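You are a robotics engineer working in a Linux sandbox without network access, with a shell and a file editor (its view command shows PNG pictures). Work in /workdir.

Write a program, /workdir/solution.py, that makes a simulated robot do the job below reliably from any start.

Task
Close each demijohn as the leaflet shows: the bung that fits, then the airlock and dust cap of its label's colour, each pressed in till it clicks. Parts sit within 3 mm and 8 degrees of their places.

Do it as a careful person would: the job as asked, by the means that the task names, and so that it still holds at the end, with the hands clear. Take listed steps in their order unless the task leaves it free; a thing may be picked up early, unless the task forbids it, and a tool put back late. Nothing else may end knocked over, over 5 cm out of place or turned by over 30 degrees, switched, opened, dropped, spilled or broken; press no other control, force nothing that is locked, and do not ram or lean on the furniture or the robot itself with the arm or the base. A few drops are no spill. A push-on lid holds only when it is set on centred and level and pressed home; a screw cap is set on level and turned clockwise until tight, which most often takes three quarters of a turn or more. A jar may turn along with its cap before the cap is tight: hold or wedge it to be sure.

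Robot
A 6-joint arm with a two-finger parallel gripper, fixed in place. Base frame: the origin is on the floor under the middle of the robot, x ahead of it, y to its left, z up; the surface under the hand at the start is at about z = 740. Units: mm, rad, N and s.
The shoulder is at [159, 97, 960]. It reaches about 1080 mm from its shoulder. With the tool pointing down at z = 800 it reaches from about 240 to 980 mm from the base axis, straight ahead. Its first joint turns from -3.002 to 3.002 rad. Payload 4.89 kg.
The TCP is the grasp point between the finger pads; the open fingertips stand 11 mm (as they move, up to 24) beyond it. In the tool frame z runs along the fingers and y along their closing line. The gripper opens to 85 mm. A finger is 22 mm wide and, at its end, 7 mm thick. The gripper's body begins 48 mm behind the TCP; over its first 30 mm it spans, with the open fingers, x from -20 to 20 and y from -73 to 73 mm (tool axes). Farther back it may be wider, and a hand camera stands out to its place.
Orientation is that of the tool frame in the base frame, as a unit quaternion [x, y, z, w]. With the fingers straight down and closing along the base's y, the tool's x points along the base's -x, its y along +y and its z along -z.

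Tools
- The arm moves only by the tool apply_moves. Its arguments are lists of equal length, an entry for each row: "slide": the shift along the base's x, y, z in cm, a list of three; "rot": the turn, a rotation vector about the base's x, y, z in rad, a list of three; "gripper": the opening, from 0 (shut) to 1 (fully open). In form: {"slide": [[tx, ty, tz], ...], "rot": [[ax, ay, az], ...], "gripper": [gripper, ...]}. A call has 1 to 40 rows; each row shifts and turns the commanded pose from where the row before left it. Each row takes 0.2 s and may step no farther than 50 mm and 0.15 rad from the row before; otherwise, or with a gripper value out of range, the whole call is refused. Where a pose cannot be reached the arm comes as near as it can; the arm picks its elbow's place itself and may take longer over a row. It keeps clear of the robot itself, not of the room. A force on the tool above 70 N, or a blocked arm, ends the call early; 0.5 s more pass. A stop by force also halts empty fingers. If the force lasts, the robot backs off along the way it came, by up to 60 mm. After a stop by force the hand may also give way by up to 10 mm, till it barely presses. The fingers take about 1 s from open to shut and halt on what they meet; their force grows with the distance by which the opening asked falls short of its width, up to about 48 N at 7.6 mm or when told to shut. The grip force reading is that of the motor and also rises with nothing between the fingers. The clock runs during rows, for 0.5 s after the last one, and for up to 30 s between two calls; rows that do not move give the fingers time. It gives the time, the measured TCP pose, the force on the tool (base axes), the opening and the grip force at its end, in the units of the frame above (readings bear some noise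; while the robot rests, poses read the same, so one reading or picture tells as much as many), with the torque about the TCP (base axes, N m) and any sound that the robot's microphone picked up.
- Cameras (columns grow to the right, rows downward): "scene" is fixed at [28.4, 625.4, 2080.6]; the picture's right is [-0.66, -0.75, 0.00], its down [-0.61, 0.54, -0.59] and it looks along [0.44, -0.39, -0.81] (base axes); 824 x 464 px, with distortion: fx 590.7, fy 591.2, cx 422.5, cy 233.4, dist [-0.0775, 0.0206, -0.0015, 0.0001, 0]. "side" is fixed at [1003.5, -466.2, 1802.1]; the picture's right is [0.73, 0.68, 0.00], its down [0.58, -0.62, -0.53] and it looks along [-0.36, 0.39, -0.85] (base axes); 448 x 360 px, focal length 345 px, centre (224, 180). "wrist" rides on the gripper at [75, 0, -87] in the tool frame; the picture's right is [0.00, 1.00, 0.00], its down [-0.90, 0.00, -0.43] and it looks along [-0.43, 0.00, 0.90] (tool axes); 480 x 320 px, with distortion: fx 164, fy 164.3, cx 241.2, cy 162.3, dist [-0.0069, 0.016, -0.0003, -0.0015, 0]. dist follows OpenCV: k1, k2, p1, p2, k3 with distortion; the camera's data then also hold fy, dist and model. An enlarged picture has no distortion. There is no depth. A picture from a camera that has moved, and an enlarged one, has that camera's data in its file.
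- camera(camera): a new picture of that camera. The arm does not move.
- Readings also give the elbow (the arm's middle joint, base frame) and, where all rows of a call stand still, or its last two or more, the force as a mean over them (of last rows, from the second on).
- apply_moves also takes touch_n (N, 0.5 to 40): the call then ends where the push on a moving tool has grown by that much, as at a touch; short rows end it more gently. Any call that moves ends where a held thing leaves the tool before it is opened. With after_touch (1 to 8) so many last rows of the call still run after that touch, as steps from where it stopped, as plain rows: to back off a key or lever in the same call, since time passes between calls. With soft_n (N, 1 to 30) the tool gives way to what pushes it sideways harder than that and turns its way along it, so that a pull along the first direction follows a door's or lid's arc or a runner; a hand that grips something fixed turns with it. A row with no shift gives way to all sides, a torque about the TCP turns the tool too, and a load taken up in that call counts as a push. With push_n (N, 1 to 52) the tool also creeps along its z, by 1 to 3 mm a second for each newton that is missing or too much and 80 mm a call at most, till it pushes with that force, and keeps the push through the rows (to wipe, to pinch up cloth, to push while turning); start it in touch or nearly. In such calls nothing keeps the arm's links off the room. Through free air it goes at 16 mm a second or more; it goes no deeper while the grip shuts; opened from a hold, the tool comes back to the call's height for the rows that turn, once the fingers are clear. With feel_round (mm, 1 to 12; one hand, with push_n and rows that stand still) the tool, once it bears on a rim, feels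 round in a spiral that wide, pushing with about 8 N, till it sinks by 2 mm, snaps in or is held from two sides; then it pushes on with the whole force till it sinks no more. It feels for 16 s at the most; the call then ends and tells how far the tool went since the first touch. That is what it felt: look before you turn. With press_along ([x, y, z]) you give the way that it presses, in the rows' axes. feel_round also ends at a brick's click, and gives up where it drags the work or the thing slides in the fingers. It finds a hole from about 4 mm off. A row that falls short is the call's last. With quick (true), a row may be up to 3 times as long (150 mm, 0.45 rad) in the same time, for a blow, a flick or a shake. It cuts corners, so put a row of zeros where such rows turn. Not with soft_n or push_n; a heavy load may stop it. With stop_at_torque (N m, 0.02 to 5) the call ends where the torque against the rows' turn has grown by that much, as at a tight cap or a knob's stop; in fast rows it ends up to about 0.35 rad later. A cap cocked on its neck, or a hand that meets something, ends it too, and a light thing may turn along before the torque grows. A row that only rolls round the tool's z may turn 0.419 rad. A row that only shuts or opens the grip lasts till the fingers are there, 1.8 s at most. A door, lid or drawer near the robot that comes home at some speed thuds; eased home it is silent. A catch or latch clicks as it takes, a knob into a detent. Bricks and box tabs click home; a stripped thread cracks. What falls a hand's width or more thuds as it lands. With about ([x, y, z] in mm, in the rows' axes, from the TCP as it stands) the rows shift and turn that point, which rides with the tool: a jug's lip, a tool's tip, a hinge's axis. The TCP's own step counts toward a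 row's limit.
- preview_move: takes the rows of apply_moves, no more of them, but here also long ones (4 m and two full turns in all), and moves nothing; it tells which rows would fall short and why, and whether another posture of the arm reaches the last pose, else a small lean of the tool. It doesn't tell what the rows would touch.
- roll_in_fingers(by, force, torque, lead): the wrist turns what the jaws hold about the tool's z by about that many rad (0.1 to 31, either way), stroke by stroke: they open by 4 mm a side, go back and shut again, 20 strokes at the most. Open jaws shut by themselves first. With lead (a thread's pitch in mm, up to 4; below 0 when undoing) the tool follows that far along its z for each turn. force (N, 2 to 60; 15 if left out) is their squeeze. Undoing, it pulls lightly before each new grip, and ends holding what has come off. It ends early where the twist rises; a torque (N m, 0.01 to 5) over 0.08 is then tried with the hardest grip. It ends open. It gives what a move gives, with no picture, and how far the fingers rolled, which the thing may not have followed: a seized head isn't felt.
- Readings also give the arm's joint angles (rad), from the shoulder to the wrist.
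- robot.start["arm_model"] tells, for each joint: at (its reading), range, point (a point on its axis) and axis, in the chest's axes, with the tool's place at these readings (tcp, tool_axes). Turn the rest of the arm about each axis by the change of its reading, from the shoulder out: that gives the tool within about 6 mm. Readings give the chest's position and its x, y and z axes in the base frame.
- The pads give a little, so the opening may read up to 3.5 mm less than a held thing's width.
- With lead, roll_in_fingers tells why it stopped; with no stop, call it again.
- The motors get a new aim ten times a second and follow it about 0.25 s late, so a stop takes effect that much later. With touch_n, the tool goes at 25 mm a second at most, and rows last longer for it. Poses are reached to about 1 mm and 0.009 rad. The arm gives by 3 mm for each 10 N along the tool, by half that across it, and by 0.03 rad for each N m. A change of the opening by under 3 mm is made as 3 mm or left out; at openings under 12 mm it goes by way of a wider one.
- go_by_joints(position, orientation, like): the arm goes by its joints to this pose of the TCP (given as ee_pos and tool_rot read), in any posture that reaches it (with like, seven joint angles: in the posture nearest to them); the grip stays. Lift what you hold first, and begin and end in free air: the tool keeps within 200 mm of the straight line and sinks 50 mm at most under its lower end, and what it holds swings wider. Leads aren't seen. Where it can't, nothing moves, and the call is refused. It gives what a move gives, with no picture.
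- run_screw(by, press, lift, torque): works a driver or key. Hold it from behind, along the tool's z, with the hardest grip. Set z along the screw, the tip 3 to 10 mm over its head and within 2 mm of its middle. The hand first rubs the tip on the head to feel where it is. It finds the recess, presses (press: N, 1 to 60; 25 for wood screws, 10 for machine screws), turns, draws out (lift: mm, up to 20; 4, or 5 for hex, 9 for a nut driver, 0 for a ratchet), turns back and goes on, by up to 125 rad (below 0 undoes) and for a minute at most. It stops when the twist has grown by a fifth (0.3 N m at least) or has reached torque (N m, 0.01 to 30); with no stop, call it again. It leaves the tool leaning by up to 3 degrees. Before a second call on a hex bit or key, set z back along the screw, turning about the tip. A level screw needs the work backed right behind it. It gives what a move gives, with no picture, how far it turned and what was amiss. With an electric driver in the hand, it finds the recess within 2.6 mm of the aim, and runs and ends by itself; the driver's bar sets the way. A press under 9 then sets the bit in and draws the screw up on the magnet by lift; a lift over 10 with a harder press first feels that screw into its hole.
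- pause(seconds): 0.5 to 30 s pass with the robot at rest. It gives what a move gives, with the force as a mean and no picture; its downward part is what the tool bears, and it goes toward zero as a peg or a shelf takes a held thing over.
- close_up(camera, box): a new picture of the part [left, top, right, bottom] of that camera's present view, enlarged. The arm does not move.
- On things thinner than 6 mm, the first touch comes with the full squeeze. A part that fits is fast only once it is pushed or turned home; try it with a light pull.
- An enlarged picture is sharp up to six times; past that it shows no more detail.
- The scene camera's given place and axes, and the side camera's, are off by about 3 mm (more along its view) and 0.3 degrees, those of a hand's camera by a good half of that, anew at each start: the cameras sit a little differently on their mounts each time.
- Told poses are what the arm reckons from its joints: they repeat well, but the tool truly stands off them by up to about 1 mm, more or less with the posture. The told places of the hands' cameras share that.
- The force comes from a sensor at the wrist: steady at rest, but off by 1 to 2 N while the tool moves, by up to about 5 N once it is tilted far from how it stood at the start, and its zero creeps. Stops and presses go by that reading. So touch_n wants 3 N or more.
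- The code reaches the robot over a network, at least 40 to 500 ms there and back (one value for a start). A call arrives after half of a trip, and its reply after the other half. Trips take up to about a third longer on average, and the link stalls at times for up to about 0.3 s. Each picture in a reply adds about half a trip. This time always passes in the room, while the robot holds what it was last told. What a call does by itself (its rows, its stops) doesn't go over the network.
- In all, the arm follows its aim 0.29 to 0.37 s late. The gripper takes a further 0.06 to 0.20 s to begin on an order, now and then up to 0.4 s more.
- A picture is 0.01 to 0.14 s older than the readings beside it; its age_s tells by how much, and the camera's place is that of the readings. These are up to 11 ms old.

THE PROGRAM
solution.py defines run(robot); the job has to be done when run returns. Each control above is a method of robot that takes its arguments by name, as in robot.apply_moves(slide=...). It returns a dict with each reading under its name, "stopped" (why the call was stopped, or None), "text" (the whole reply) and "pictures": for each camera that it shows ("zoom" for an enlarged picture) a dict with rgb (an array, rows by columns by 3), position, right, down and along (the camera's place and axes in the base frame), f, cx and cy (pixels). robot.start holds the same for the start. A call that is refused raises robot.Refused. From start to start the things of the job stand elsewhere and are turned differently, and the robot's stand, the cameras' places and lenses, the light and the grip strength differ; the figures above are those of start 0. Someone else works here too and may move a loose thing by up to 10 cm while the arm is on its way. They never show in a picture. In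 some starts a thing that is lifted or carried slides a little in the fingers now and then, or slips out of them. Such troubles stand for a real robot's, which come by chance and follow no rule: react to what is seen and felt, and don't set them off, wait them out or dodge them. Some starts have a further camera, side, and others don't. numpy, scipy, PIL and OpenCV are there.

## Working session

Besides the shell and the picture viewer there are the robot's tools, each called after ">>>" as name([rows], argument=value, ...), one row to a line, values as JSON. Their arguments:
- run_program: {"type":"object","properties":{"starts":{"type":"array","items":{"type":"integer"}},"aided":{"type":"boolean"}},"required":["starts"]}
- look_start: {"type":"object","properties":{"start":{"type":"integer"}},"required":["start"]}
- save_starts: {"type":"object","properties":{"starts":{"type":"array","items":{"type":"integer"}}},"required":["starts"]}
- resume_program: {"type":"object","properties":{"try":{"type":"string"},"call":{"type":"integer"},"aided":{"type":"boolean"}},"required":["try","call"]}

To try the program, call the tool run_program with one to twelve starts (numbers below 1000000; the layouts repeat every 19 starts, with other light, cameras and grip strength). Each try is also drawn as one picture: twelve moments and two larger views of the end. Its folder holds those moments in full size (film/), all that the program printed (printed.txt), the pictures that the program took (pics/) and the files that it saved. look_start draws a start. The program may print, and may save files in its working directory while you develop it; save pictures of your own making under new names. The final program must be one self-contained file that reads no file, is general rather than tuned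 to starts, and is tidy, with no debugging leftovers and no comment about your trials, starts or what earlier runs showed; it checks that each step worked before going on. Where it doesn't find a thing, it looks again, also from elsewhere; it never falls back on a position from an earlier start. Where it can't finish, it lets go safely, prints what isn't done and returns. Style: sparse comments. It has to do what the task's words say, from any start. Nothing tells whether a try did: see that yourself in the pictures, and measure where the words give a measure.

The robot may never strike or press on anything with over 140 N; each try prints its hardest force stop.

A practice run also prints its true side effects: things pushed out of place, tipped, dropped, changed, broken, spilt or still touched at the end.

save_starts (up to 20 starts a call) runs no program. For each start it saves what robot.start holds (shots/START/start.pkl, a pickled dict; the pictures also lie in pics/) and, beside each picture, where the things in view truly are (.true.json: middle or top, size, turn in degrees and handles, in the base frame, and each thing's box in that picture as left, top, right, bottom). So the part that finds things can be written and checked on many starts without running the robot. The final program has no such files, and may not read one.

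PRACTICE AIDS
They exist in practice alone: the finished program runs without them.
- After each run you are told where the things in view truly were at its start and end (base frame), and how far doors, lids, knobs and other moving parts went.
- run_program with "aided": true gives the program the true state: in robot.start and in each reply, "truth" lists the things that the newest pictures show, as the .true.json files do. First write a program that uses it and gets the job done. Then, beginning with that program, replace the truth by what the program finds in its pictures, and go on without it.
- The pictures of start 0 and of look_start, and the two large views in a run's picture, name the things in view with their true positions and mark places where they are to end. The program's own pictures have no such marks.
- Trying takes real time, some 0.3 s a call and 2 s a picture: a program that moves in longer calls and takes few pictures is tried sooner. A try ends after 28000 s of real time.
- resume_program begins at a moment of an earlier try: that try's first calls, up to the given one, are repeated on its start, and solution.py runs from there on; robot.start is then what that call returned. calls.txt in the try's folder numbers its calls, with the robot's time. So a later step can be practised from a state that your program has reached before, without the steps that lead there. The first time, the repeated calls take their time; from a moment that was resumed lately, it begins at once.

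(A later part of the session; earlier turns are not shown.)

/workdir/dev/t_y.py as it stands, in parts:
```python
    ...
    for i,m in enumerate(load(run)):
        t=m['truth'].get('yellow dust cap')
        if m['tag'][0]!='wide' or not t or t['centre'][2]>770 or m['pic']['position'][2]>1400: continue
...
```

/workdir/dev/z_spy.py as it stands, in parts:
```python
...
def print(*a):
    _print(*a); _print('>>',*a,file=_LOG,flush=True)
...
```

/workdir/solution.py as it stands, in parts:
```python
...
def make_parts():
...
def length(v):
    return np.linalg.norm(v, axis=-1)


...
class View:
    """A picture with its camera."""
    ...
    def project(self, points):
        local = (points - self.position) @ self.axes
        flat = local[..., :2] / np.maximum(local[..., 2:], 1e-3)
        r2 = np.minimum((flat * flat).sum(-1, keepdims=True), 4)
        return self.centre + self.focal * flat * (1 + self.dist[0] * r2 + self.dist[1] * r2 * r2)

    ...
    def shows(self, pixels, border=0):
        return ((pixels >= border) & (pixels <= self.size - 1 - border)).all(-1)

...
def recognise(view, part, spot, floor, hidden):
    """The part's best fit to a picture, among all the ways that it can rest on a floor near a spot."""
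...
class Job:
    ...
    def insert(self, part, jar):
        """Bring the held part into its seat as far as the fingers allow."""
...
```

View /workdir/runs/030_start244/film.png

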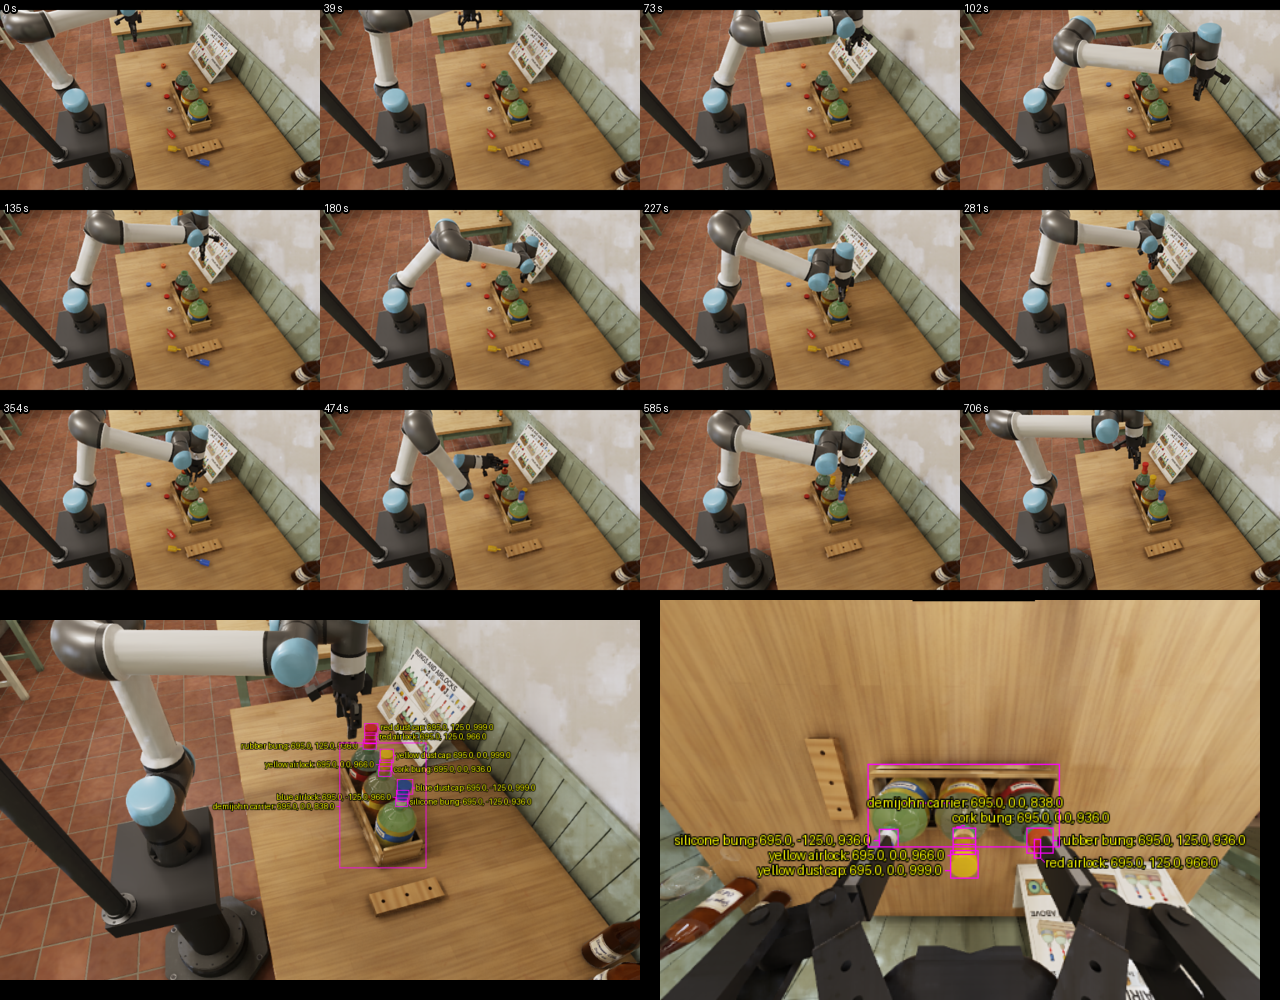

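```bash
cd /workdir; ls runs/030_start244/pics | wc -l; ls runs/030_start244/pics | head -20; awk '$2>380 && $2<560' runs/030_start244/calls.txt | awk '{printf "%s:%s:%s  ", $1,$2,$4} END{print ""}'; cat dev/show.py | head -40
```

```text
150
000_scene.json
000_scene.png
000_side.json
000_side.png
000_wrist.json
000_wrist.png
003_zoom.json
003_zoom.png
005_zoom.json
005_zoom.png
008_zoom.json
008_zoom.png
010_zoom.json
010_zoom.png
013_zoom.json
013_zoom.png
014_zoom.json
014_zoom.png
015_zoom.json
015_zoom.png
153:386.8:apply_moves  154:388.8:apply_moves  155:388.9:close_up  156:393.9:apply_moves  157:397.0:apply_moves  158:397.1:close_up  159:397.4:close_up  160:403.2:apply_moves  161:405.4:apply_moves  162:405.5:close_up  163:407.4:apply_moves  164:410.4:apply_moves  165:412.4:apply_moves  166:414.0:apply_moves  167:423.3:apply_moves  168:424.9:apply_moves  169:425.0:close_up  170:425.7:close_up  171:427.6:apply_moves  172:429.1:apply_moves  173:433.3:apply_moves  174:434.7:apply_moves  175:436.1:apply_moves  176:438.7:apply_moves  177:440.5:apply_moves  178:441.9:apply_moves  179:449.2:apply_moves  180:449.3:close_up  181:451.1:apply_moves  182:454.1:apply_moves  183:456.1:apply_moves  184:457.9:apply_moves  185:467.2:apply_moves  186:469.4:apply_moves  187:469.5:close_up  188:470.3:close_up  189:472.2:apply_moves  190:473.6:apply_moves  191:478.2:apply_moves  192:479.6:apply_moves  193:481.0:apply_moves  194:482.4:apply_moves  195:483.8:apply_moves  196:486.9:apply_moves  197:488.7:apply_moves  198:490.1:apply_moves  199:499.2:apply_moves  200:501.8:apply_moves  201:501.9:close_up  202:503.8:apply_moves  203:506.8:apply_moves  204:508.8:apply_moves  205:510.6:apply_moves  206:519.9:apply_moves  207:521.5:apply_moves  208:521.6:close_up  209:522.3:close_up  210:524.1:apply_moves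  211:525.5:apply_moves  212:529.7:apply_moves  213:531.1:apply_moves  214:532.5:apply_moves  215:533.9:apply_moves  216:535.3:apply_moves  217:537.8:apply_moves  218:539.6:apply_moves  219:541.0:apply_moves  220:547.6:apply_moves  221:549.2:apply_moves  222:549.3:close_up  223:551.3:apply_moves  224:554.3:apply_moves  225:556.1:apply_moves  226:557.9:apply_moves  
import sys,pickle,cv2,numpy as np
run=sys.argv[1]; sel=sys.argv[2]; cols=int(sys.argv[3]) if len(sys.argv)>3 else 4; w=int(sys.argv[4]) if len(sys.argv)>4 else 360
M=pickle.load(open(f'/workdir/runs/{run}/meta.pkl','rb'))
if sel=='list':
    print(' '.join(f"{i}:{m['call']}:{m['tag'][0]}" for i,m in enumerate(M))); sys.exit()
idx=[]
for s in sel.split(','):
    if '-' in s: a,b=s.split('-'); idx+=range(int(a),int(b)+1)
    elif s.isdigit(): idx.append(int(s))
    else: idx+=[i for i,m in enumerate(M) if m['tag'][0]==s]
ims=[]
for i in idx:
    if i>=len(M): continue
    im=cv2.imdecode(M[i]['pic']['rgb'],1)[:,:,::-1]; im=cv2.resize(im,(w,w*2//3),interpolation=cv2.INTER_AREA)
    cv2.putText(im,f"{i}:{M[i]['call']} {M[i]['tag'][0]}",(4,14),0,0.45,(255,0,255),1); ims.append(im)
while len(ims)%cols: ims.append(ims[0]*0)
cv2.imwrite('/workdir/my/m.png',np.vstack([np.hstack(ims[i:i+cols]) for i in range(0,len(ims),cols)]))
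```

```bash
cd /workdir; cat dev/d_vision.py
```

```text
class View:
    """A picture with its camera."""

    def __init__(self, picture):
        self.position = np.array(picture["position"], float)
        self.axes = np.column_stack([picture[key] for key in ("right", "down", "along")])
        self.focal = np.array([picture["f"], picture.get("fy", picture["f"])], float)
        self.centre = np.array([picture["cx"], picture["cy"]], float)
        self.dist = np.array(picture.get("dist", np.zeros(5)), float)
        self.rgb = np.asarray(picture["rgb"], np.float32) / 255
        self.size = np.array(self.rgb.shape[1::-1])
        self.masks, self.fields = {}, {}
        smooth = np.clip(cv2.GaussianBlur(self.rgb, (0, 0), 0.7), 0, 1)
        hue, saturation, self.value = cv2.split(cv2.cvtColor(smooth, cv2.COLOR_RGB2HSV))
        wood = saturation[(np.abs(hue - 36) < 12) & (saturation > 0.18) & (self.value > 0.35)]
        if wood.size > 0.1 * hue.size:      # strong light washes colours out: bring the wood back to its own
            smooth **= np.clip(np.log(1 - WOOD_SATURATION) / np.log(1.001 - np.median(wood)), 0.9, 1.8)
        self.hue, self.saturation, _ = cv2.split(cv2.cvtColor(smooth, cv2.COLOR_RGB2HSV))

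    def project(self, points):
        local = (points - self.position) @ self.axes
        flat = local[..., :2] / np.maximum(local[..., 2:], 1e-3)
        r2 = np.minimum((flat * flat).sum(-1, keepdims=True), 4)
        return self.centre + self.focal * flat * (1 + self.dist[0] * r2 + self.dist[1] * r2 * r2)

    def behind(self, point, z):
        """The point at height z that appears where this one does."""
        return point + (self.position - point) * (z - point[2]) / (self.position[2] - point[2])

    def shows(self, pixels, border=0):
        return ((pixels >= border) & (pixels <= self.size - 1 - border)).all(-1)

    def sample(self, image, points):
        """An image's values where the points appear; zero outside the picture."""
        pixels = np.clip(self.project(points), -9, 9999).astype(np.float32).reshape(-1, points.shape[-2], 2)
        values = cv2.remap(np.asarray(image, np.float32), pixels, None, cv2.INTER_LINEAR)
        return values.reshape(points.shape[:-1] + image.shape[2:])

    def mask(self, colour):
        if colour in self.masks:
            return self.masks[colour]
        if colour == "lip":     # the deepest green in a close picture of a neck
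            red, green, _ = cv2.split(cv2.GaussianBlur(self.rgb, (0, 0), 1))
            mask = green - red > max(0.6 * np.percentile(green - red, 98.5), 0.06)
        else:
            shades = [ranges for name, ranges in COLOURS.items() if name.endswith(colour)]
            mask = np.any([((self.hue - hue_from) % 360 <= hue_to - hue_from) & (self.saturation >= least)
                           & (self.saturation <= most) & (self.value >= darkest)
                           for (hue_from, hue_to), (least, most), darkest in shades], 0)
        return self.masks.setdefault(colour, mask.astype(np.float32))

    def patches(self, mask, z):
        """The middles at height z of a mask's patches, and their areas in square mm."""
        _, _, stats, middles = cv2.connectedComponentsWithStats(mask.astype(np.uint8))
        for pixels, middle in zip(stats[1:, cv2.CC_STAT_AREA], middles[1:]):
            ray = self.axes @ np.r_[(middle - self.centre) / self.focal, 1]
            if ray[2] < -0.1:
                depth = (z - self.position[2]) / ray[2]
                yield self.position + depth * ray, pixels * depth ** 2 / self.focal.prod() / length(ray)

    def holes(self, z):
        """Small dark spots in something of the wood's colour, as points at height z."""
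        span = 2 * int(8 * self.focal[0] / (self.position[2] - z)) + 3
        around = cv2.morphologyEx(self.value, cv2.MORPH_CLOSE, np.ones((span, span)))
        ring = 10 * heading(np.arange(12) * np.pi / 6)
        return [spot for spot, area in self.patches(self.value < 0.55 * around, z)
                if 12 < area < 170 and self.sample(self.mask("tan"), spot + ring).mean() > 0.7]

    def bumps(self, z):
        """Places at height z where light and shade stand out from the even wood, the plainest first."""
        span = 2 * int(13 * self.focal[0] / (self.position[2] - z)) + 3
        even = cv2.medianBlur((self.value * 255).astype(np.uint8), 2 * span + 1) / 255
        contrast = cv2.GaussianBlur(np.minimum(np.abs(self.value - even) / (even + 0.05), 0.3), (0, 0), span / 3)
        peaks = (contrast == cv2.dilate(contrast, np.ones((span, span)))) & (contrast > 0.05)
        spots = [spot for spot, _ in self.patches(peaks & (cv2.blur(self.mask("tan"), (span, span)) > 0.7), z)]
        return sorted(spots, key=lambda spot: -self.sample(contrast, spot[None])[0])

    def edge_normals(self, points, tangents):
        """What the edge field reads where an edge runs along these tangents."""
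        run = unit(self.project(points + 0.1 * tangents) - self.project(points))
        return np.column_stack([run[:, 1] ** 2 - run[:, 0] ** 2, -2 * run[:, 0] * run[:, 1]])

    def edge_field(self, blur):
        """Edges as doubled-angle vectors, weak and strong ones alike near unit length."""
        if blur not in self.fields:
            smooth = cv2.GaussianBlur(self.rgb, (0, 0), blur) * blur * 2.5 / 8
            gx, gy = cv2.Sobel(smooth, -1, 1, 0), cv2.Sobel(smooth, -1, 0, 1)
            xx, yy, xy = (gx * gx).sum(-1), (gy * gy).sum(-1), (gx * gy).sum(-1)
            strength = np.sqrt(xx + yy) + 1e-6
            nearby = cv2.dilate(strength, np.ones((2 * int(2 * blur) + 1,) * 2))
            self.fields[blur] = np.dstack([xx - yy, 2 * xy]) / (strength * (nearby + 0.05))[..., None]
        return self.fields[blur]


def refine(score, mean, root, count=300, keep=25):
    """One round of a cross-entropy search: the new mean and spread."""
    samples = mean + RANDOM.standard_normal((count, len(mean))) @ root.T
    best = samples[np.argsort(-score(samples))[:keep]]
    spread = 0.6 * np.cov(best.T) + 0.4 * (best - mean).T @ (best - mean) / keep + 0.05 * root @ root.T
    return best.mean(0), np.linalg.cholesky(spread)


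@dataclass
class Fit:
    centre: np.ndarray
    axis: np.ndarray
    edge: float = 0.0   # how well the model's edges lie on the picture's
    fill: float = 0.0   # share of the model that has the right colour
    spill: float = 0.0  # share of its surroundings that has it too
    echo: float = 0.0   # how well the edges still match a little way off, as they do on straight lines

    @property
    def score(self):
        return self.edge + 0.5 * (self.fill - self.spill)

    def convincing(self, colour, least_edge=0.28):
        """Cork has the table's colour, so its edges alone must tell; the bungs' colours are common in a room."""
        if colour == "tan":
            return self.edge > max(least_edge, self.echo + 0.13) and self.fill > 0.6
        if colour in ("white", "orange"):
            least_edge = max(least_edge, self.echo + 0.13 + 0.5 * self.spill)
        return self.edge > least_edge and self.fill > 0.3 and self.spill < 0.5 * self.fill


class Outline:
    """How a shape in some pose looks in a picture: its edges, and points in and round its silhouette.
    hidden tells which points the picture can't show; squash is a linear map that deforms the shape."""

    def __init__(self, view, shape, middle, axis, hidden=None, squash=np.eye(3), count=500):
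        eye = np.linalg.solve(squash, view.position - middle)
        points, tangents = shape.edges(axis, eye)
        sheet = RANDOM.uniform(-1, 1, (count, 2)) @ np.array(across(unit(eye))) * (shape.size + 4)
        rays = sheet[:, None] + np.linspace(-1, 1, 40)[:, None] * shape.size * unit(sheet - eye)[:, None]
        inside = shape.covers(rays, axis, shape.section).any(1)

        def shown(offsets):
            placed = middle + offsets @ squash
            return view.shows(view.project(placed), 2) & (True if hidden is None else ~hidden(placed))

        seen, usable = shown(points), shown(sheet)
        self.view, self.middle, self.colour = view, middle, view.mask(shape.colour)
        self.points, self.sheet, self.inside = points[seen] @ squash, sheet[usable] @ squash, inside[usable]
        self.normals = view.edge_normals(middle + self.points, tangents[seen] @ squash)
        self.visible = seen.sum() >= 20 and min(self.inside.sum(), (~self.inside).sum()) >= count / 50

    def match(self, shifts, spins, blur):
        """Edge, fill and spill of the shape when it is shifted and turned in these ways."""
        placed = self.middle + shifts[:, None] + np.vstack([self.points, self.sheet]) @ np.swapaxes(turn(spins), 1, 2)
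        edge = (self.view.sample(self.view.edge_field(blur), placed[:, :len(self.points)]) * self.normals).sum(-1)
        tint = self.view.sample(self.colour, placed[:, len(self.points):])
        return edge.mean(1), tint[:, self.inside].mean(1), tint[:, ~self.inside].mean(1)


def fit(view, shape, centre, axis, shifts, spins=(), by_colour=True, rounds=10, **options):
    """Fit a shape to a picture. It may move by about these shifts and turn by about these rotation vectors."""
    spins = np.reshape(spins, (-1, 3))
    moves, spins = np.vstack([shifts, 0 * spins]), np.vstack([0 * shifts, spins])
    mean, root = np.zeros(len(moves)), np.eye(len(moves))
    scale = view.focal[0] / length(view.position - centre)
    for step in range(rounds + 1):
        middle, up = centre + mean @ moves, turn(mean @ spins) @ axis
        outline = Outline(view, shape, middle, up, **options)
        if not outline.visible:
            return Fit(middle, up)
        unsure = scale * (np.linalg.norm(root.T @ moves) + np.linalg.norm(root.T @ spins) * shape.half) / 2
        blur = 1.2 if step > rounds - 3 else float(1.2 * 2 ** np.clip(np.round(np.log2(unsure / 3)), 0, 2))

        def score(samples):
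            edge, fill, spill = outline.match((samples - mean) @ moves, (samples - mean) @ spins, blur)
            return edge + (by_colour and step < rounds - 3) * (fill - spill) - 0.004 * (samples ** 2).sum(1)

        if step < rounds:
            mean, root = refine(score, mean, root)
    aside = 7 * heading(np.arange(36) * np.pi / 18) @ view.axes.T
    edge, fill, spill = outline.match(np.vstack([np.zeros(3), aside]), np.zeros((1, 3)), 1.2)
    return Fit(middle, up, edge[0], fill[0], spill[0], edge[1:].max())


def crate_guesses(views, middle, table):
    """Places and long directions where three green necks stand in a row on wood, the likeliest first."""
    cell = 8.0
    floor = grid(middle * [1, 1, 0] + table * UP, 1100, cell)
    jar, wood = np.zeros(floor.shape[:2], np.float32), np.zeros(floor.shape[:2], np.float32)
    for view in views:
        lip = cv2.blur(view.sample(view.mask("green"), floor + (NECK_HEIGHT - 4) * UP), (5, 5))
        glass = view.sample(view.mask("glass"), floor + (NECK_HEIGHT - 55) * UP)
        jar += (lip + 0.2) * np.maximum(cv2.blur(glass, (9, 9)) - cv2.blur(glass, (41, 41)), 0)
        wood += view.sample(view.mask("wood"), floor)
    wood = cv2.blur(np.minimum(wood, 1), (5, 5))

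    def shifted(image, by):
        return ndimage.shift(image, -np.round(by[:2] / cell), order=0)

    angles = np.radians(np.arange(0, 180, 5))
    scores = []
    for along, side in zip(heading(angles), heading(angles + np.pi / 2)):
        row = sum(np.sqrt(np.abs(shifted(jar, k * NECK_PITCH * along))) for k in (-1, 0, 1))
        left, right = (sum(shifted(wood, k * 170 * along + s * off * side) for k in (-1, 0, 1) for off in (140, 240))
                       for s in (-1, 1))
        scores.append(row * np.minimum(np.minimum(left, right), 2.5))
    in_reach = np.abs(length((floor - middle)[..., :2]) - 630) < 300
    best, angle = np.max(scores, 0) * in_reach, angles[np.argmax(scores, 0)]
    peaks = np.argwhere((best == ndimage.maximum_filter(best, 31)) & (best > 0.3 * best.max()))
    peaks = sorted(map(tuple, peaks), key=lambda peak: -best[peak])
    return [(floor[peak], heading(angle[peak])) for peak in peaks[:3]]


def resting_axes(part, axis, sight):
    """The ways of resting that look much like this one, and that this line of sight can tell from it."""
    if abs(axis[2]) > 0.7:
        return [-UP] if part.kind == "airlock" and part.last_seen is None else [UP, -UP]
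    level = unit(axis * [1, 1, 0])
    if part.kind == "bung":
        return [level, np.cos(BUNG_LEAN) * level + np.sin(BUNG_LEAN) * UP]
    return [level, -level] if part.kind == "cap" and abs(sight @ level) > 0.3 else [level]


def recognise(view, part, spot, floor, hidden):
    """The part's best fit to a picture, among all the ways that it can rest on a floor near a spot."""
    shifts = grid(np.zeros(3), 28, 2).reshape(-1, 3)
    seeds = []
    for direction in (UP, *heading(np.arange(20) * np.pi / 10)):
        found = []
        for axis in resting_axes(part, direction, unit(spot - view.position)):
            middle = view.behind(spot, floor + part.shape.depth(axis))
            outline = Outline(view, part.shape, middle, axis, hidden, count=150)
            if outline.visible:
                edge, fill, spill = outline.match(shifts, np.zeros((1, 3)), 2.4)
                scores = edge + 0.7 * (part.colour != "tan") * (fill - spill)
                found.append((scores.max() + 0.1 * abs(direction[2]), middle + shifts[np.argmax(scores)], axis))
        seeds += sorted(found, key=lambda seed: -seed[0])[:1]
    fits = [fit_resting(view, part, *seed[1:], floor, hidden) for seed in sorted(seeds, key=lambda seed: -seed[0])[:4]]
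    return max(fits, key=lambda found: found.score, default=Fit(spot, UP))


def fit_resting(view, part, centre, axis, floor, hidden, unsure=2):
    """Fit a part that rests on a floor in about this pose, and tell which of its ends is which."""
    standing, sight = abs(axis[2]) > 0.7, unit(centre - view.position)
    shifts, spins = np.diag([unsure, unsure, 0.7]), [] if standing else [0.12 * UP]
    fits = [fit(view, part.shape, view.behind(centre, floor + part.shape.depth(way)), way, shifts, spins,
                by_colour=part.colour != "tan", hidden=hidden) for way in resting_axes(part, axis, sight)]
    if part.telltale and fits[0].axis @ fits[-1].axis < 0:
        from_top, from_below = sorted(fits, key=lambda found: found.axis @ sight)
        if shows_ring(view, from_below, *part.telltale):
            return from_below
        if not standing:
            return from_top
    return max(fits, key=lambda found: found.edge)


def shows_ring(view, found, station, radius):
    """Whether the picture has an edge most of the way round this ring of a fitted part."""
    spokes = heading(np.arange(48) * np.pi / 24)[:, :2] @ np.array(across(found.axis))
    ring = found.centre + station * found.axis + radius * spokes
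    normals = view.edge_normals(ring, np.cross(found.axis, spokes))
    return np.percentile((view.sample(view.edge_field(1.2), ring) * normals).sum(1), 30) > 0.17


def fit_lips(view, lips, guess):
    """The best fit of each size of lip to a picture of a neck from above."""
    rings = ndimage.binary_fill_holes(ndimage.binary_closing(view.mask("lip"), iterations=2))
    spots = [spot for spot, area in view.patches(rings, guess[2]) if 500 < area < 2500][:2] or [guess]
    return [max((fit(view, lip, spot + rise * UP, UP, np.diag([3, 3, 3])) for spot in spots for rise in (-4, 4)),
                key=lambda found: found.score) for lip in lips]


def find_leaflet(views, middle, back):
    """The middle of the leaflet's lower edge and the direction of that edge, or None."""
    papers = [cv2.GaussianBlur(np.clip(2 * view.rgb.min(-1) - view.rgb.max(-1), 0, 1), (0, 0), 0.7) for view in views]
    steps, ones = np.linspace(-0.9, 0.9, 8), np.ones(8)
    border = np.column_stack([np.r_[steps, steps, -ones, ones], np.r_[-ones, ones, steps, steps]])
    outward = np.trunc(border)

    def score(samples, margin):
        along = heading(samples[:, 2:])
        up = np.sin(LEAFLET_LEAN) * np.cross(along, UP) + np.cos(LEAFLET_LEAN) * UP
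        foot = middle + np.pad(samples[:, None, :2], ((0, 0), (0, 0), (0, 1)))
        inner, outer = ((border + (0, 1)) * LEAFLET_SIZE / 2 + sign * margin * outward for sign in (-1, 1))
        inner, outer = (foot + on[:, :1] * along + on[:, 1:] * up for on in (inner, outer))
        return sum((np.clip(view.sample(paper, inner) - view.sample(paper, outer), -0.3, 0.3)
                    * view.shows(view.project(outer))).mean(1) for view, paper in zip(views, papers))

    facing = np.arctan2(back[1], back[0]) + np.pi / 2
    samples = (0, 0, facing) + RANDOM.uniform(-1, 1, (30000, 3)) * (750, 750, 0.8)
    found = []
    for mean in samples[np.argsort(-score(samples, 40))[:8]]:
        root = np.diag([25, 25, 0.12])
        for margin in (30, 25, 20, 15, 10, 8, 6, 5, 5):
            mean, root = refine(lambda tried: score(tried, margin), mean, root)
        found.append((score(mean[None], 6)[0], *mean))
    contrast, x, y, angle = max(found)
    return (middle + (x, y, 0), heading(angle)) if contrast > 0.12 else None


def find_block(views, table):
    """The airlock block, by its row of three holes: its middle and long direction, or None."""
    for view in views:
        holes = view.holes(table + BLOCK_HEIGHT)
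        for a, b in itertools.combinations(holes, 2):
            if abs(length(a - b) - 2 * BLOCK_PITCH) < 8 and any(length(c - (a + b) / 2) < 5 for c in holes):
                return (a + b) / 2 - BLOCK_HEIGHT * UP, unit(b - a)
    return None


def read_labels(views, jars):
    """The label colours of the demijohns, in their order."""
    colours = ("red", "yellow", "blue")
    spokes = heading(np.arange(48) * np.pi / 24)
    votes = np.zeros((3, 3))
    for view, (i, jar) in itertools.product(views, enumerate(jars)):
        band = jar.rim - LABEL_BELOW_RIM * UP + BODY_RADIUS * spokes
        facing = (unit(view.position - band) * spokes).sum(1) > 0.25
        votes[i] += [view.sample(view.mask(colour), band) @ facing for colour in colours]
    order = max(itertools.permutations(range(3)), key=lambda order: np.sqrt(votes[range(3), order]).sum())
    if np.sort(votes[range(3), order])[1] < 4:
        raise Trouble("the labels can't be read")
    return [colours[k] for k in order]


class Eyes:
    """Takes enlarged pictures with the hand's camera."""

    def __init__(self, robot, arm):
        self.robot, self.arm = robot, arm
        self.lens = View(robot.start["pictures"]["wrist"])
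        self.mount = arm.R.T @ (self.lens.position - arm.p)
        self.mount_axes = arm.R.T @ self.lens.axes
        self.error = np.zeros(3)    # told place of the camera less its true one, in the tool frame

    def take(self, box):
        box = [int(round(edge)) for edge in box]
        view = View(self.robot.close_up(camera="wrist", box=box)["pictures"]["zoom"])
        view.position -= self.arm.R @ self.error
        return view

    def overviews(self):
        """New pictures of the fixed cameras."""
        names = [name for name in self.robot.start["pictures"] if name != "wrist"]
        return [View(self.robot.camera(camera=name)["pictures"][name]) for name in names]

    def behind_hand(self, points):
        """Which points the fingers or the palm hide from the camera."""
        arm, eye = self.arm, self.mount - self.error
        rays = (points - arm.p) @ arm.R - eye
        share = (np.linspace(-1, 1, 7)[:, None] * (FINGER_HALF_WIDTH + 1) - eye[0]) / np.minimum(rays[:, 0], -1e-3)
        x, y, z = np.moveaxis(eye + np.minimum(share, 1)[..., None] * rays, -1, 0)
        finger = (np.abs(y) > arm.gap / 2 - 1.2) & (np.abs(y) < arm.gap / 2 + 40) & (z < tip_depth(arm.gap) + 1.5)
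        return ((np.abs(x) < FINGER_HALF_WIDTH + 1.1) & (finger | (z < -44))).any(0)

    def wide(self):
        """All that the camera sees above the open fingers."""
        width, height = self.lens.size
        return self.take((0.22 * width, 4, 0.78 * width, 0.57 * height))

    def close(self, point, radius):
        """A picture that holds a ball of this radius round the point."""
        self.lens.position = self.arm.p + self.arm.R @ (self.mount - self.error)
        self.lens.axes = self.arm.R @ self.mount_axes
        size = self.lens.size
        ball = self.lens.project(point + radius * np.vstack([self.lens.axes.T[:2], -self.lens.axes.T[:2]]))
        half = np.clip((np.ptp(ball, axis=0) / size).max(), 1 / 6, 1) * size / 2
        middle = np.clip(ball.mean(0), half, size - half)
        return self.take(np.r_[middle - half, middle + half])
```

```bash
cd /workdir; awk '$2<380' runs/030_start244/calls.txt | awk '{printf "%s:%s:%s  ", $1,$2,substr($4,1,1)} END{print ""}'; ls runs/030_start244/pics | grep png | tr '\n' ' '; sed -n 1,200p dev/c_room.py
```

```text
1:5.8:a  2:5.9:c  3:10.3:a  4:10.4:c  5:19.2:a  6:19.3:c  7:23.6:a  8:23.7:c  9:30.7:a  10:30.8:c  11:31.0:c  12:35.4:c  13:39.5:c  14:47.7:a  15:47.9:c  16:48.1:c  17:52.1:c  18:56.8:c  19:63.8:a  20:63.9:c  21:64.1:c  22:68.3:c  23:72.7:c  24:80.5:a  25:80.7:c  26:80.9:c  27:85.2:c  28:90.1:c  29:96.0:a  30:96.1:c  31:96.3:c  32:101.9:a  33:102.1:c  34:102.3:c  35:102.5:c  36:112.3:a  37:112.5:c  38:114.5:a  39:117.1:a  40:118.5:a  41:121.3:a  42:122.9:a  43:127.9:a  44:135.0:a  45:135.1:c  46:135.3:c  47:145.6:a  48:147.6:a  49:147.7:c  50:154.4:a  51:154.5:c  52:162.2:a  53:165.4:a  54:165.5:c  55:165.7:c  56:171.2:a  57:173.2:a  58:173.3:c  59:180.1:a  60:180.2:c  61:185.3:a  62:185.4:c  63:190.7:a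  64:193.8:a  65:193.9:c  66:194.1:c  67:203.6:a  68:205.6:a  69:205.7:c  70:207.8:a  71:210.8:a  72:212.8:a  73:214.4:a  74:220.3:a  75:220.4:c  76:221.2:c  77:223.4:a  78:225.5:a  79:226.9:a  80:230.2:a  81:231.8:a  82:233.7:a  83:235.7:a  84:239.0:a  85:240.4:a  86:243.7:a  87:245.1:a  88:246.5:a  89:247.9:a  90:249.3:a  91:250.7:a  92:252.1:a  93:253.7:a  94:255.1:a  95:262.0:a  96:264.0:a  97:264.1:c  98:266.2:a  99:269.2:a  100:271.8:a  101:273.7:a  102:281.3:a  103:281.5:c  104:282.1:c  105:284.3:a  106:286.4:a  107:289.9:a  108:291.5:a  109:293.3:a  110:295.3:a  111:297.5:a  112:298.9:a  113:302.1:a  114:303.5:a  115:304.9:a  116:306.3:a  117:307.7:a  118:309.3:a  119:310.7:a  120:318.5:a  121:320.6:a  122:320.7:c  123:322.8:a  124:325.8:a  125:328.3:a  126:330.1:a  127:336.0:a  128:336.1:c  129:336.8:c  130:339.1:a  131:340.5:a  132:343.8:a  133:345.6:a  134:347.4:a  135:349.4:a  136:352.8:a  137:354.2:a  138:357.3:a  139:358.7:a  140:360.1:a  141:361.5:a  142:362.9:a  143:364.5:a  144:365.9:a  145:368.6:a  146:371.4:a  147:371.5:c  148:371.7:c  149:371.9:c  150:377.1:a  151:377.2:c  152:377.4:c  
000_scene.png 000_side.png 000_wrist.png 003_zoom.png 005_zoom.png 008_zoom.png 010_zoom.png 013_zoom.png 014_zoom.png 015_zoom.png 016_zoom.png 020_zoom.png 021_zoom.png 022_zoom.png 023_zoom.png 027_zoom.png 028_zoom.png 029_zoom.png 030_zoom.png 034_zoom.png 035_zoom.png 036_zoom.png 037_zoom.png 041_zoom.png 042_zoom.png 045_zoom.png 046_scene.png 047_side.png 050_zoom.png 061_zoom.png 062_zoom.png 066_zoom.png 069_zoom.png 073_zoom.png 074_zoom.png 077_zoom.png 080_zoom.png 082_zoom.png 086_zoom.png 087_zoom.png 091_zoom.png 098_zoom.png 099_zoom.png 123_zoom.png 131_zoom.png 132_zoom.png 152_zoom.png 159_zoom.png 160_zoom.png 179_zoom.png 180_scene.png 181_side.png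 183_zoom.png 184_zoom.png 187_zoom.png 191_zoom.png 192_zoom.png 195_zoom.png 203_zoom.png 204_zoom.png 215_zoom.png 222_zoom.png 223_zoom.png 238_zoom.png 245_zoom.png 246_zoom.png 260_zoom.png 267_zoom.png 268_zoom.png 287_zoom.png 294_zoom.png 295_zoom.png 314_zoom.png 320_zoom.png 321_zoom.png @dataclass(eq=False)
class Demijohn:
    rim: np.ndarray     # middle of the neck's top
    lip: Shape = None
    colour: str = ""
    fitted: list = field(default_factory=list)

    @property
    def stack(self):
        """The height of what has been put on it."""
        return sum(2 * part.half - part.sinks for part in self.fitted)

    @property
    def top(self):
        return self.rim + self.stack * UP


def outside(excess):
    """Distance to a solid, from how far a point lies beyond each of its bounds; negative within it."""
    return length(np.maximum(excess, 0)) + np.minimum(excess.max(-1), 0)


def to_box(points, centre, along, half, height):
    """Distance to a box that stands on the table."""
    d = points - centre
    flat = np.stack([d @ along, d @ np.cross(UP, along)], -1)
    return outside(np.concatenate([np.abs(flat) - half, d[..., 2:] - height], -1))


def to_cylinder(points, centre, axis, radius, half):
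    d = points - centre
    station = d @ axis
    off_axis = np.sqrt(np.maximum((d * d).sum(-1) - station ** 2, 0))
    return outside(np.stack([off_axis - radius, np.abs(station) - half], -1))


def to_leaflet(points, foot, along):
    """Distance to the wedge that the leaflet and its stand fill."""
    d = points - foot
    back, up = d @ np.cross(along, UP), d[..., 2]
    sine, cosine, (width, height) = np.sin(LEAFLET_LEAN), np.cos(LEAFLET_LEAN), LEAFLET_SIZE
    side = np.max([up * sine - back * cosine, up - height * cosine, back - height * sine - 20], 0)
    return outside(np.stack([np.abs(d @ along) - width / 2, side], -1))


class Room:
    """What is known to stand on the table."""

    CELL = 10.0
    HALF = 900.0

    def __init__(self, parts, base):
        self.parts, self.base = parts, base
        self.table = TABLE_Z
        self.jars = []
        self.crate = None       # middle on the table, long direction
        self.block = None
        self.leaflet = None
        self.to_unknown = None  # maps round the crate: distance to other tall things, and to the table's edge
        self.to_edge = None
        self.least_stack = 0.0  # for planning ahead: height that is taken to stand on each neck

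    def on_map(self, image, points):
        cells = ((points - self.crate[0])[..., :2] + self.HALF) / self.CELL
        return ndimage.map_coordinates(image, cells.reshape(-1, 2).T, order=1, mode="nearest").reshape(cells.shape[:-1])

    @property
    def back(self):
        """The level direction across the crate that leads away from the robot."""
        back = np.cross(self.crate[1], UP)
        return back * np.sign(back @ self.crate[0])

    def chart(self, views):
        """Map the bare table; what hides it from all views is taken for a tall thing or a wall."""
        floor = grid(self.crate[0], self.HALF, self.CELL)
        seen = np.any([view.shows(view.project(floor)) for view in views], 0)
        wood = np.any([ndimage.binary_opening(view.sample(view.mask("wood"), floor) > 0.5, iterations=2)
                       for view in views], 0)
        self.to_unknown = None
        bare = ndimage.binary_closing(wood | (self.distance(floor, loose=False) < 30), np.ones((7, 7)))
        regions = ndimage.label(bare)[0]
        bare = regions == regions[len(floor) // 2, len(floor) // 2]
        unknown = seen & ~bare & (ndimage.binary_fill_holes(bare) | ((floor - self.crate[0]) @ self.back > 0))
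        self.to_edge = ndimage.distance_transform_edt(bare) * self.CELL
        self.to_unknown = ndimage.distance_transform_edt(~unknown) * self.CELL - 10 if unknown.any() else None

    def over_crate(self, points):
        return to_box(points, *self.crate, CRATE_HALF, 1000) < 25

    def hazard(self, points):
        """How bad it is to carry a part here: high up, over or behind the demijohns, near the table's edge."""
        height = np.maximum(points[..., 2] - self.table, 0) / 100
        behind = np.clip((points - self.crate[0]) @ self.back / 60, 0, 1)
        edge = np.clip(1 - self.on_map(self.to_edge, points) / 160, 0, 1)
        return 1 + height * (1 + 3 * np.maximum(self.over_crate(points), behind) + 4 * edge)

    def hides(self, eye, point):
        """Whether a fixed thing is in the line of sight."""
        return self.distance(np.linspace(point, eye, 120), loose=False).min() < 0

    def distance(self, points, skip=None, loose=True):
        """Distance from points to the nearest thing, the table's top left aside."""
        best = np.minimum(length(points[..., :2] - MAST) - MAST_KEEP_OFF, 300.0)
        best = np.minimum(best, to_cylinder(points, self.base * [1, 1, 0], UP, COLUMN_KEEP_OFF, self.base[2]))
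        if self.to_unknown is not None:
            above = np.maximum(points[..., 2] - self.table - 300, 0)
            best = np.minimum(best, np.hypot(self.on_map(self.to_unknown, points), above))
        if self.leaflet is not None:
            best = np.minimum(best, to_leaflet(points, *self.leaflet) - 3)
        if self.crate is not None:
            middle, along = self.crate
            best = np.minimum(best, to_box(points, middle, along, CRATE_HALF, CRATE_HEIGHT))
            for end in middle + np.outer([-1, 1], along) * (CRATE_HALF[0] - 6):
                best = np.minimum(best, to_box(points, end, along, (6, CRATE_HALF[1]), CRATE_END_HEIGHT))
        if self.block is not None and loose:
            best = np.minimum(best, to_box(points, *self.block, BLOCK_HALF, BLOCK_HEIGHT))
        for jar in self.jars:
            r = length((points - jar.rim)[..., :2])
            z = points[..., 2] - jar.rim[2]
            best = np.minimum(best, np.maximum(np.maximum(r - 57, z + 20), (r + z - 5) * 0.707))
            if jar is not skip:
                half = max(jar.stack, self.least_stack) / 2
                best = np.minimum(best, to_cylinder(points, jar.rim + (half - 15) * UP, UP, 22, half + 15))
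        for part in self.parts if loose else ():
            if part is not skip and part.centre is not None:
                best = np.minimum(best, to_cylinder(points, part.centre, part.axis, part.radius, part.half))
        return best

    def clearance(self, balls, skip=None):
        """Smallest distance from the balls to anything; fingertips and load may come down to the table."""
        middles, radii = balls
        gaps = self.distance(middles, skip) - radii
        over = np.where(radii > 20, middles[..., 2] - radii - self.table, np.inf)
        return np.minimum(gaps, over).min(-1)


@dataclass
class Hold:
    """A part's pose in the tool frame, and its width between the pads."""
    centre: np.ndarray
    axis: np.ndarray
    width: float

    @property
    def gap(self):
        return self.width + PLAY

    @property
    def by_ends(self):
        return abs(self.axis[1]) > 0.7

    def balls(self, part):
        stations = np.linspace(-1, 1, 5) * max(part.half - 8, 0)
        return [(*(self.centre + s * self.axis), min(part.radius + 1, 20)) for s in stations]


class Planner:
    """Chooses grasps, hand poses and paths that are in reach and clear of things."""

    def __init__(self, kinematics, room):
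        self.arm, self.room = kinematics, room

    def rate(self, p, R, offsets, gap, skip=None):
        """Joints, clearance and reach margin of poses, the worst over some offsets from each."""
        q, margin = self.arm.inverse(p[:, None] + offsets, R[:, None])
        margin = margin.min(1)
        clear = np.full(len(p), -1.0)
        usable = margin > 0
        if usable.any():
            clear[usable] = self.room.clearance(self.arm.balls(q[usable], gap), skip).min(1)
        return q[:, 0], clear, margin

    @staticmethod
    def penalty(clear, margin):
        cost = 12 / np.maximum(clear, 0.1) + 3 * np.maximum(0.25 - margin, 0)
        return np.where((clear > 3) & (margin > 0), cost, np.inf)

    def tips_clear(self, p, R, gap):
        corner = FINGER_HALF_WIDTH * abs(R[2, 0]) + (gap / 2 + FINGER_THICKNESS) * abs(R[2, 1])
        return p[2] + tip_depth(gap - 14) * R[2, 2] - corner > self.room.table - 1

    @staticmethod
    def approaches(part):
        """Hand orientations that fit a part, their slants from its axis, and which of them take it by its ends."""
        first, second = across(part.axis)
        lying = abs(part.axis[2]) < 0.7
        rolls = -90 * np.sign(second[2]) + np.arange(-48, 49, 6) if lying else np.arange(0, 360, 10)
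        slants = np.r_[np.arange(0, 181, 5), [-90] if lying else []]
        roll, slant, flip = (a.reshape(-1, 1) for a in np.meshgrid(np.radians(rolls), np.radians(slants), (1, -1)))
        by_ends, slant = slant < 0, np.abs(slant)
        side = np.cos(roll) * first + np.sin(roll) * second
        z = np.sin(slant) * side - np.cos(slant) * part.axis
        y = flip * np.where(by_ends, part.axis, np.cross(part.axis, side))
        usable = (z[:, 2] < -0.65) & (np.abs(y[:, 2]) < 0.51)
        return np.stack([np.cross(y, z), y, z], -1)[usable], slant[usable, 0], by_ends[usable, 0]

    def grasps(self, part):
        """Ways to take the part, best first: (cost, position, orientation, hold)."""
        R, slant, by_ends = self.approaches(part)
        width = 2 * np.where(by_ends, part.half, part.radius)
```

```bash
cd /workdir; python3 - <<'E'
import cv2,numpy as np
ns=['050','061','062','066','069','073','074','077','080','082','086','087','183','184','187','191','192','260']
ims=[]
for n in ns:
    im=cv2.imread(f'runs/030_start244/pics/{n}_zoom.png'); im=cv2.resize(im,(300,200),interpolation=cv2.INTER_AREA)
    cv2.putText(im,n,(4,14),0,0.5,(255,0,255),1); ims.append(im)
while len(ims)%4: ims.append(ims[0]*0)
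cv2.imwrite('my/s244.png',np.vstack([np.hstack(ims[i:i+4]) for i in range(0,len(ims),4)]))
E
```

```text
(no output)
```

View /workdir/my/s244.png

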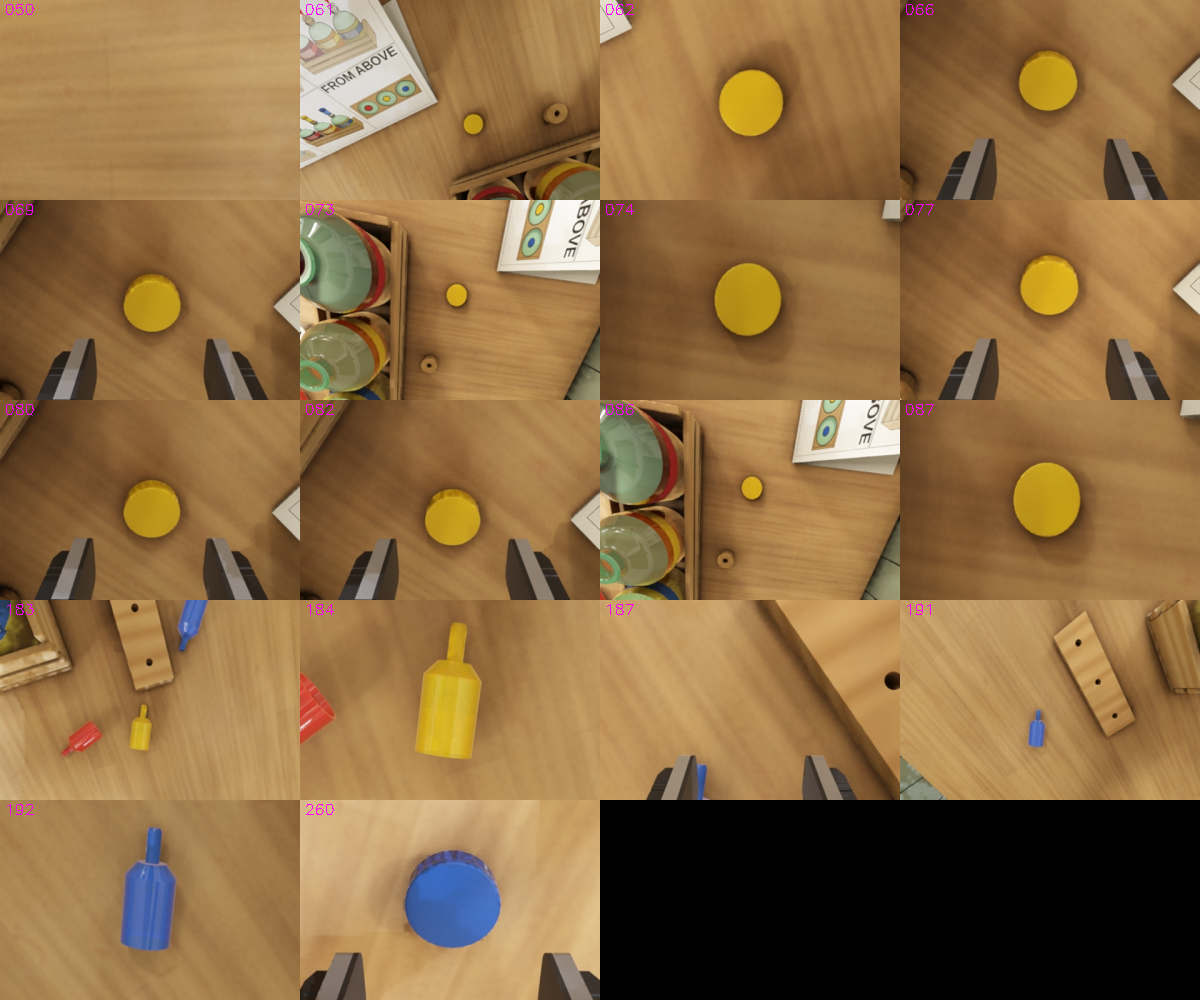

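```bash
cd /workdir; cat runs/030_start244/pics/062_zoom.json | head -c 900; echo; cat > my/rival.py <<'E'
import sys,json,glob,numpy as np
from PIL import Image
sys.path.insert(0,'/workdir')
import solution as S
def load(f):
    j=json.load(open(f.replace('.png','.json')))
    j['rgb']=np.array(Image.open(f).convert('RGB'))
    return j
parts={p.name:p for p in S.make_parts()}
none=lambda pts: np.zeros(len(pts),bool)
truth=np.array([863,112,755.])
for f in sorted(glob.glob('runs/030_start244/pics/0*_zoom.png')):
    j=load(f)
    try: v=S.View(j)
    except Exception as e: print(f,e,j.keys()); break
    px=v.project(truth[None])
    if not v.shows(px,40)[0] or v.focal[0]/S.length(v.position-truth)<2.0: continue
    out=[]
    for n in ('yellow airlock','yellow dust cap'):
      for seen in (None,truth):
        parts[n].last_seen=seen
        r=S.recognise(v,parts[n],truth,740.,none)
        out.append(f"{n[7:10]} e{r.edge:.2f} f{r.fill:.2f} s{r.spill:.2f} sc{r.score:.2f} az{r.axis[2]:.0f}")
    print(f[-12:],' | '.join(out))
E
python3 my/rival.py
```

```text
{"position": [859.1, 115.0, 1139.8], "right": [-0.3585, -0.9275, -0.1061], "down": [-0.9104, 0.3221, 0.2596], "along": [-0.2066, 0.1897, -0.9599], "f": 982.6, "cx": 120.9, "cy": 446.0, "age_s": 0.112}
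062_zoom.png air e0.10 f0.98 s0.02 sc0.58 az-1 | air e0.45 f1.00 s0.00 sc0.95 az1 | dus e0.70 f0.99 s0.00 sc1.20 az1 | dus e0.70 f0.99 s0.01 sc1.19 az1
066_zoom.png air e0.27 f0.83 s0.00 sc0.69 az-1 | air e0.27 f0.78 s0.00 sc0.66 az-1 | dus e0.68 f0.98 s0.00 sc1.16 az1 | dus e0.68 f0.97 s0.00 sc1.16 az1
069_zoom.png air e0.22 f0.71 s0.01 sc0.57 az-1 | air e0.22 f0.68 s0.00 sc0.56 az-1 | dus e0.65 f0.97 s0.01 sc1.13 az1 | dus e0.65 f0.97 s0.00 sc1.13 az1
074_zoom.png air e0.11 f1.00 s0.04 sc0.60 az-1 | air e0.45 f1.00 s0.01 sc0.95 az1 | dus e0.69 f0.99 s0.01 sc1.18 az1 | dus e0.69 f0.99 s0.00 sc1.19 az1
077_zoom.png air e0.26 f0.83 s0.00 sc0.67 az-1 | air e0.31 f0.59 s0.00 sc0.60 az1 | dus e0.67 f0.97 s0.00 sc1.15 az1 | dus e0.67 f0.97 s0.00 sc1.15 az1
080_zoom.png air e0.20 f0.75 s0.00 sc0.58 az-1 | air e0.21 f0.78 s0.00 sc0.60 az-1 | dus e0.65 f0.96 s0.00 sc1.13 az1 | dus e0.65 f0.97 s0.01 sc1.12 az1
082_zoom.png air e0.21 f0.77 s0.00 sc0.59 az-1 | air e0.21 f0.72 s0.00 sc0.57 az-1 | dus e0.66 f0.97 s0.01 sc1.14 az1 | dus e0.66 f0.97 s0.00 sc1.14 az1
087_zoom.png air e0.08 f0.99 s0.03 sc0.56 az-1 | air e0.44 f1.00 s0.00 sc0.93 az1 | dus e0.66 f0.99 s0.01 sc1.15 az1 | dus e0.66 f0.98 s0.01 sc1.14 az1
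```

```bash
cd /workdir; awk '$2>480' runs/030_start239/calls.txt | awk '{printf "%s:%s:%s  ", $1,$2,substr($4,1,1)} END{print ""}'; python3 - <<'E'
import cv2,numpy as np,glob
fs=sorted(glob.glob('runs/030_start239/pics/*_zoom.png'))[-16:]
ims=[]
for f in fs:
    im=cv2.imread(f); im=cv2.resize(im,(300,200),interpolation=cv2.INTER_AREA)
    cv2.putText(im,f[-12:-9],(4,14),0,0.5,(255,0,255),1); ims.append(im)
cv2.imwrite('my/s239.png',np.vstack([np.hstack(ims[i:i+4]) for i in range(0,len(ims),4)]))
E
```

```text
210:481.3:a  211:483.2:a  212:484.8:a  213:490.9:a  214:490.9:c  215:491.5:c  216:493.3:a  217:494.6:a  218:495.9:a  219:497.1:a  220:500.0:a  221:502.1:a  222:503.8:a  223:505.6:a  224:507.6:a  225:508.9:a  226:512.0:a  227:513.3:a  228:514.5:a  229:515.8:a  230:517.3:a  231:518.5:a  232:524.0:a  233:525.9:a  234:526.0:c  235:527.8:a  236:530.7:a  237:532.4:a  238:534.0:a  239:542.3:a  240:542.4:c  241:542.9:c  242:544.9:a  243:546.1:a  244:547.4:a  245:550.3:a  246:552.4:a  247:554.0:a  248:555.3:a  249:557.2:a  250:559.1:a  251:560.4:a  252:563.6:a  253:564.8:a  254:566.1:a  255:567.4:a  256:568.6:a  257:570.1:a  258:571.4:a  259:578.5:a  260:580.4:a  261:580.5:c  262:582.4:a  263:585.3:a  264:587.2:a  265:588.6:a  266:596.8:a  267:596.9:c  268:597.7:c  269:599.7:a  270:601.0:a  271:603.9:a  272:605.8:a  273:607.5:a  274:608.7:a  275:610.6:a  276:613.7:a  277:615.0:a  278:618.2:a  279:619.4:a  280:620.7:a  281:621.9:a  282:623.2:a  283:624.7:a  284:625.9:a  285:628.3:a  286:630.9:a  
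```

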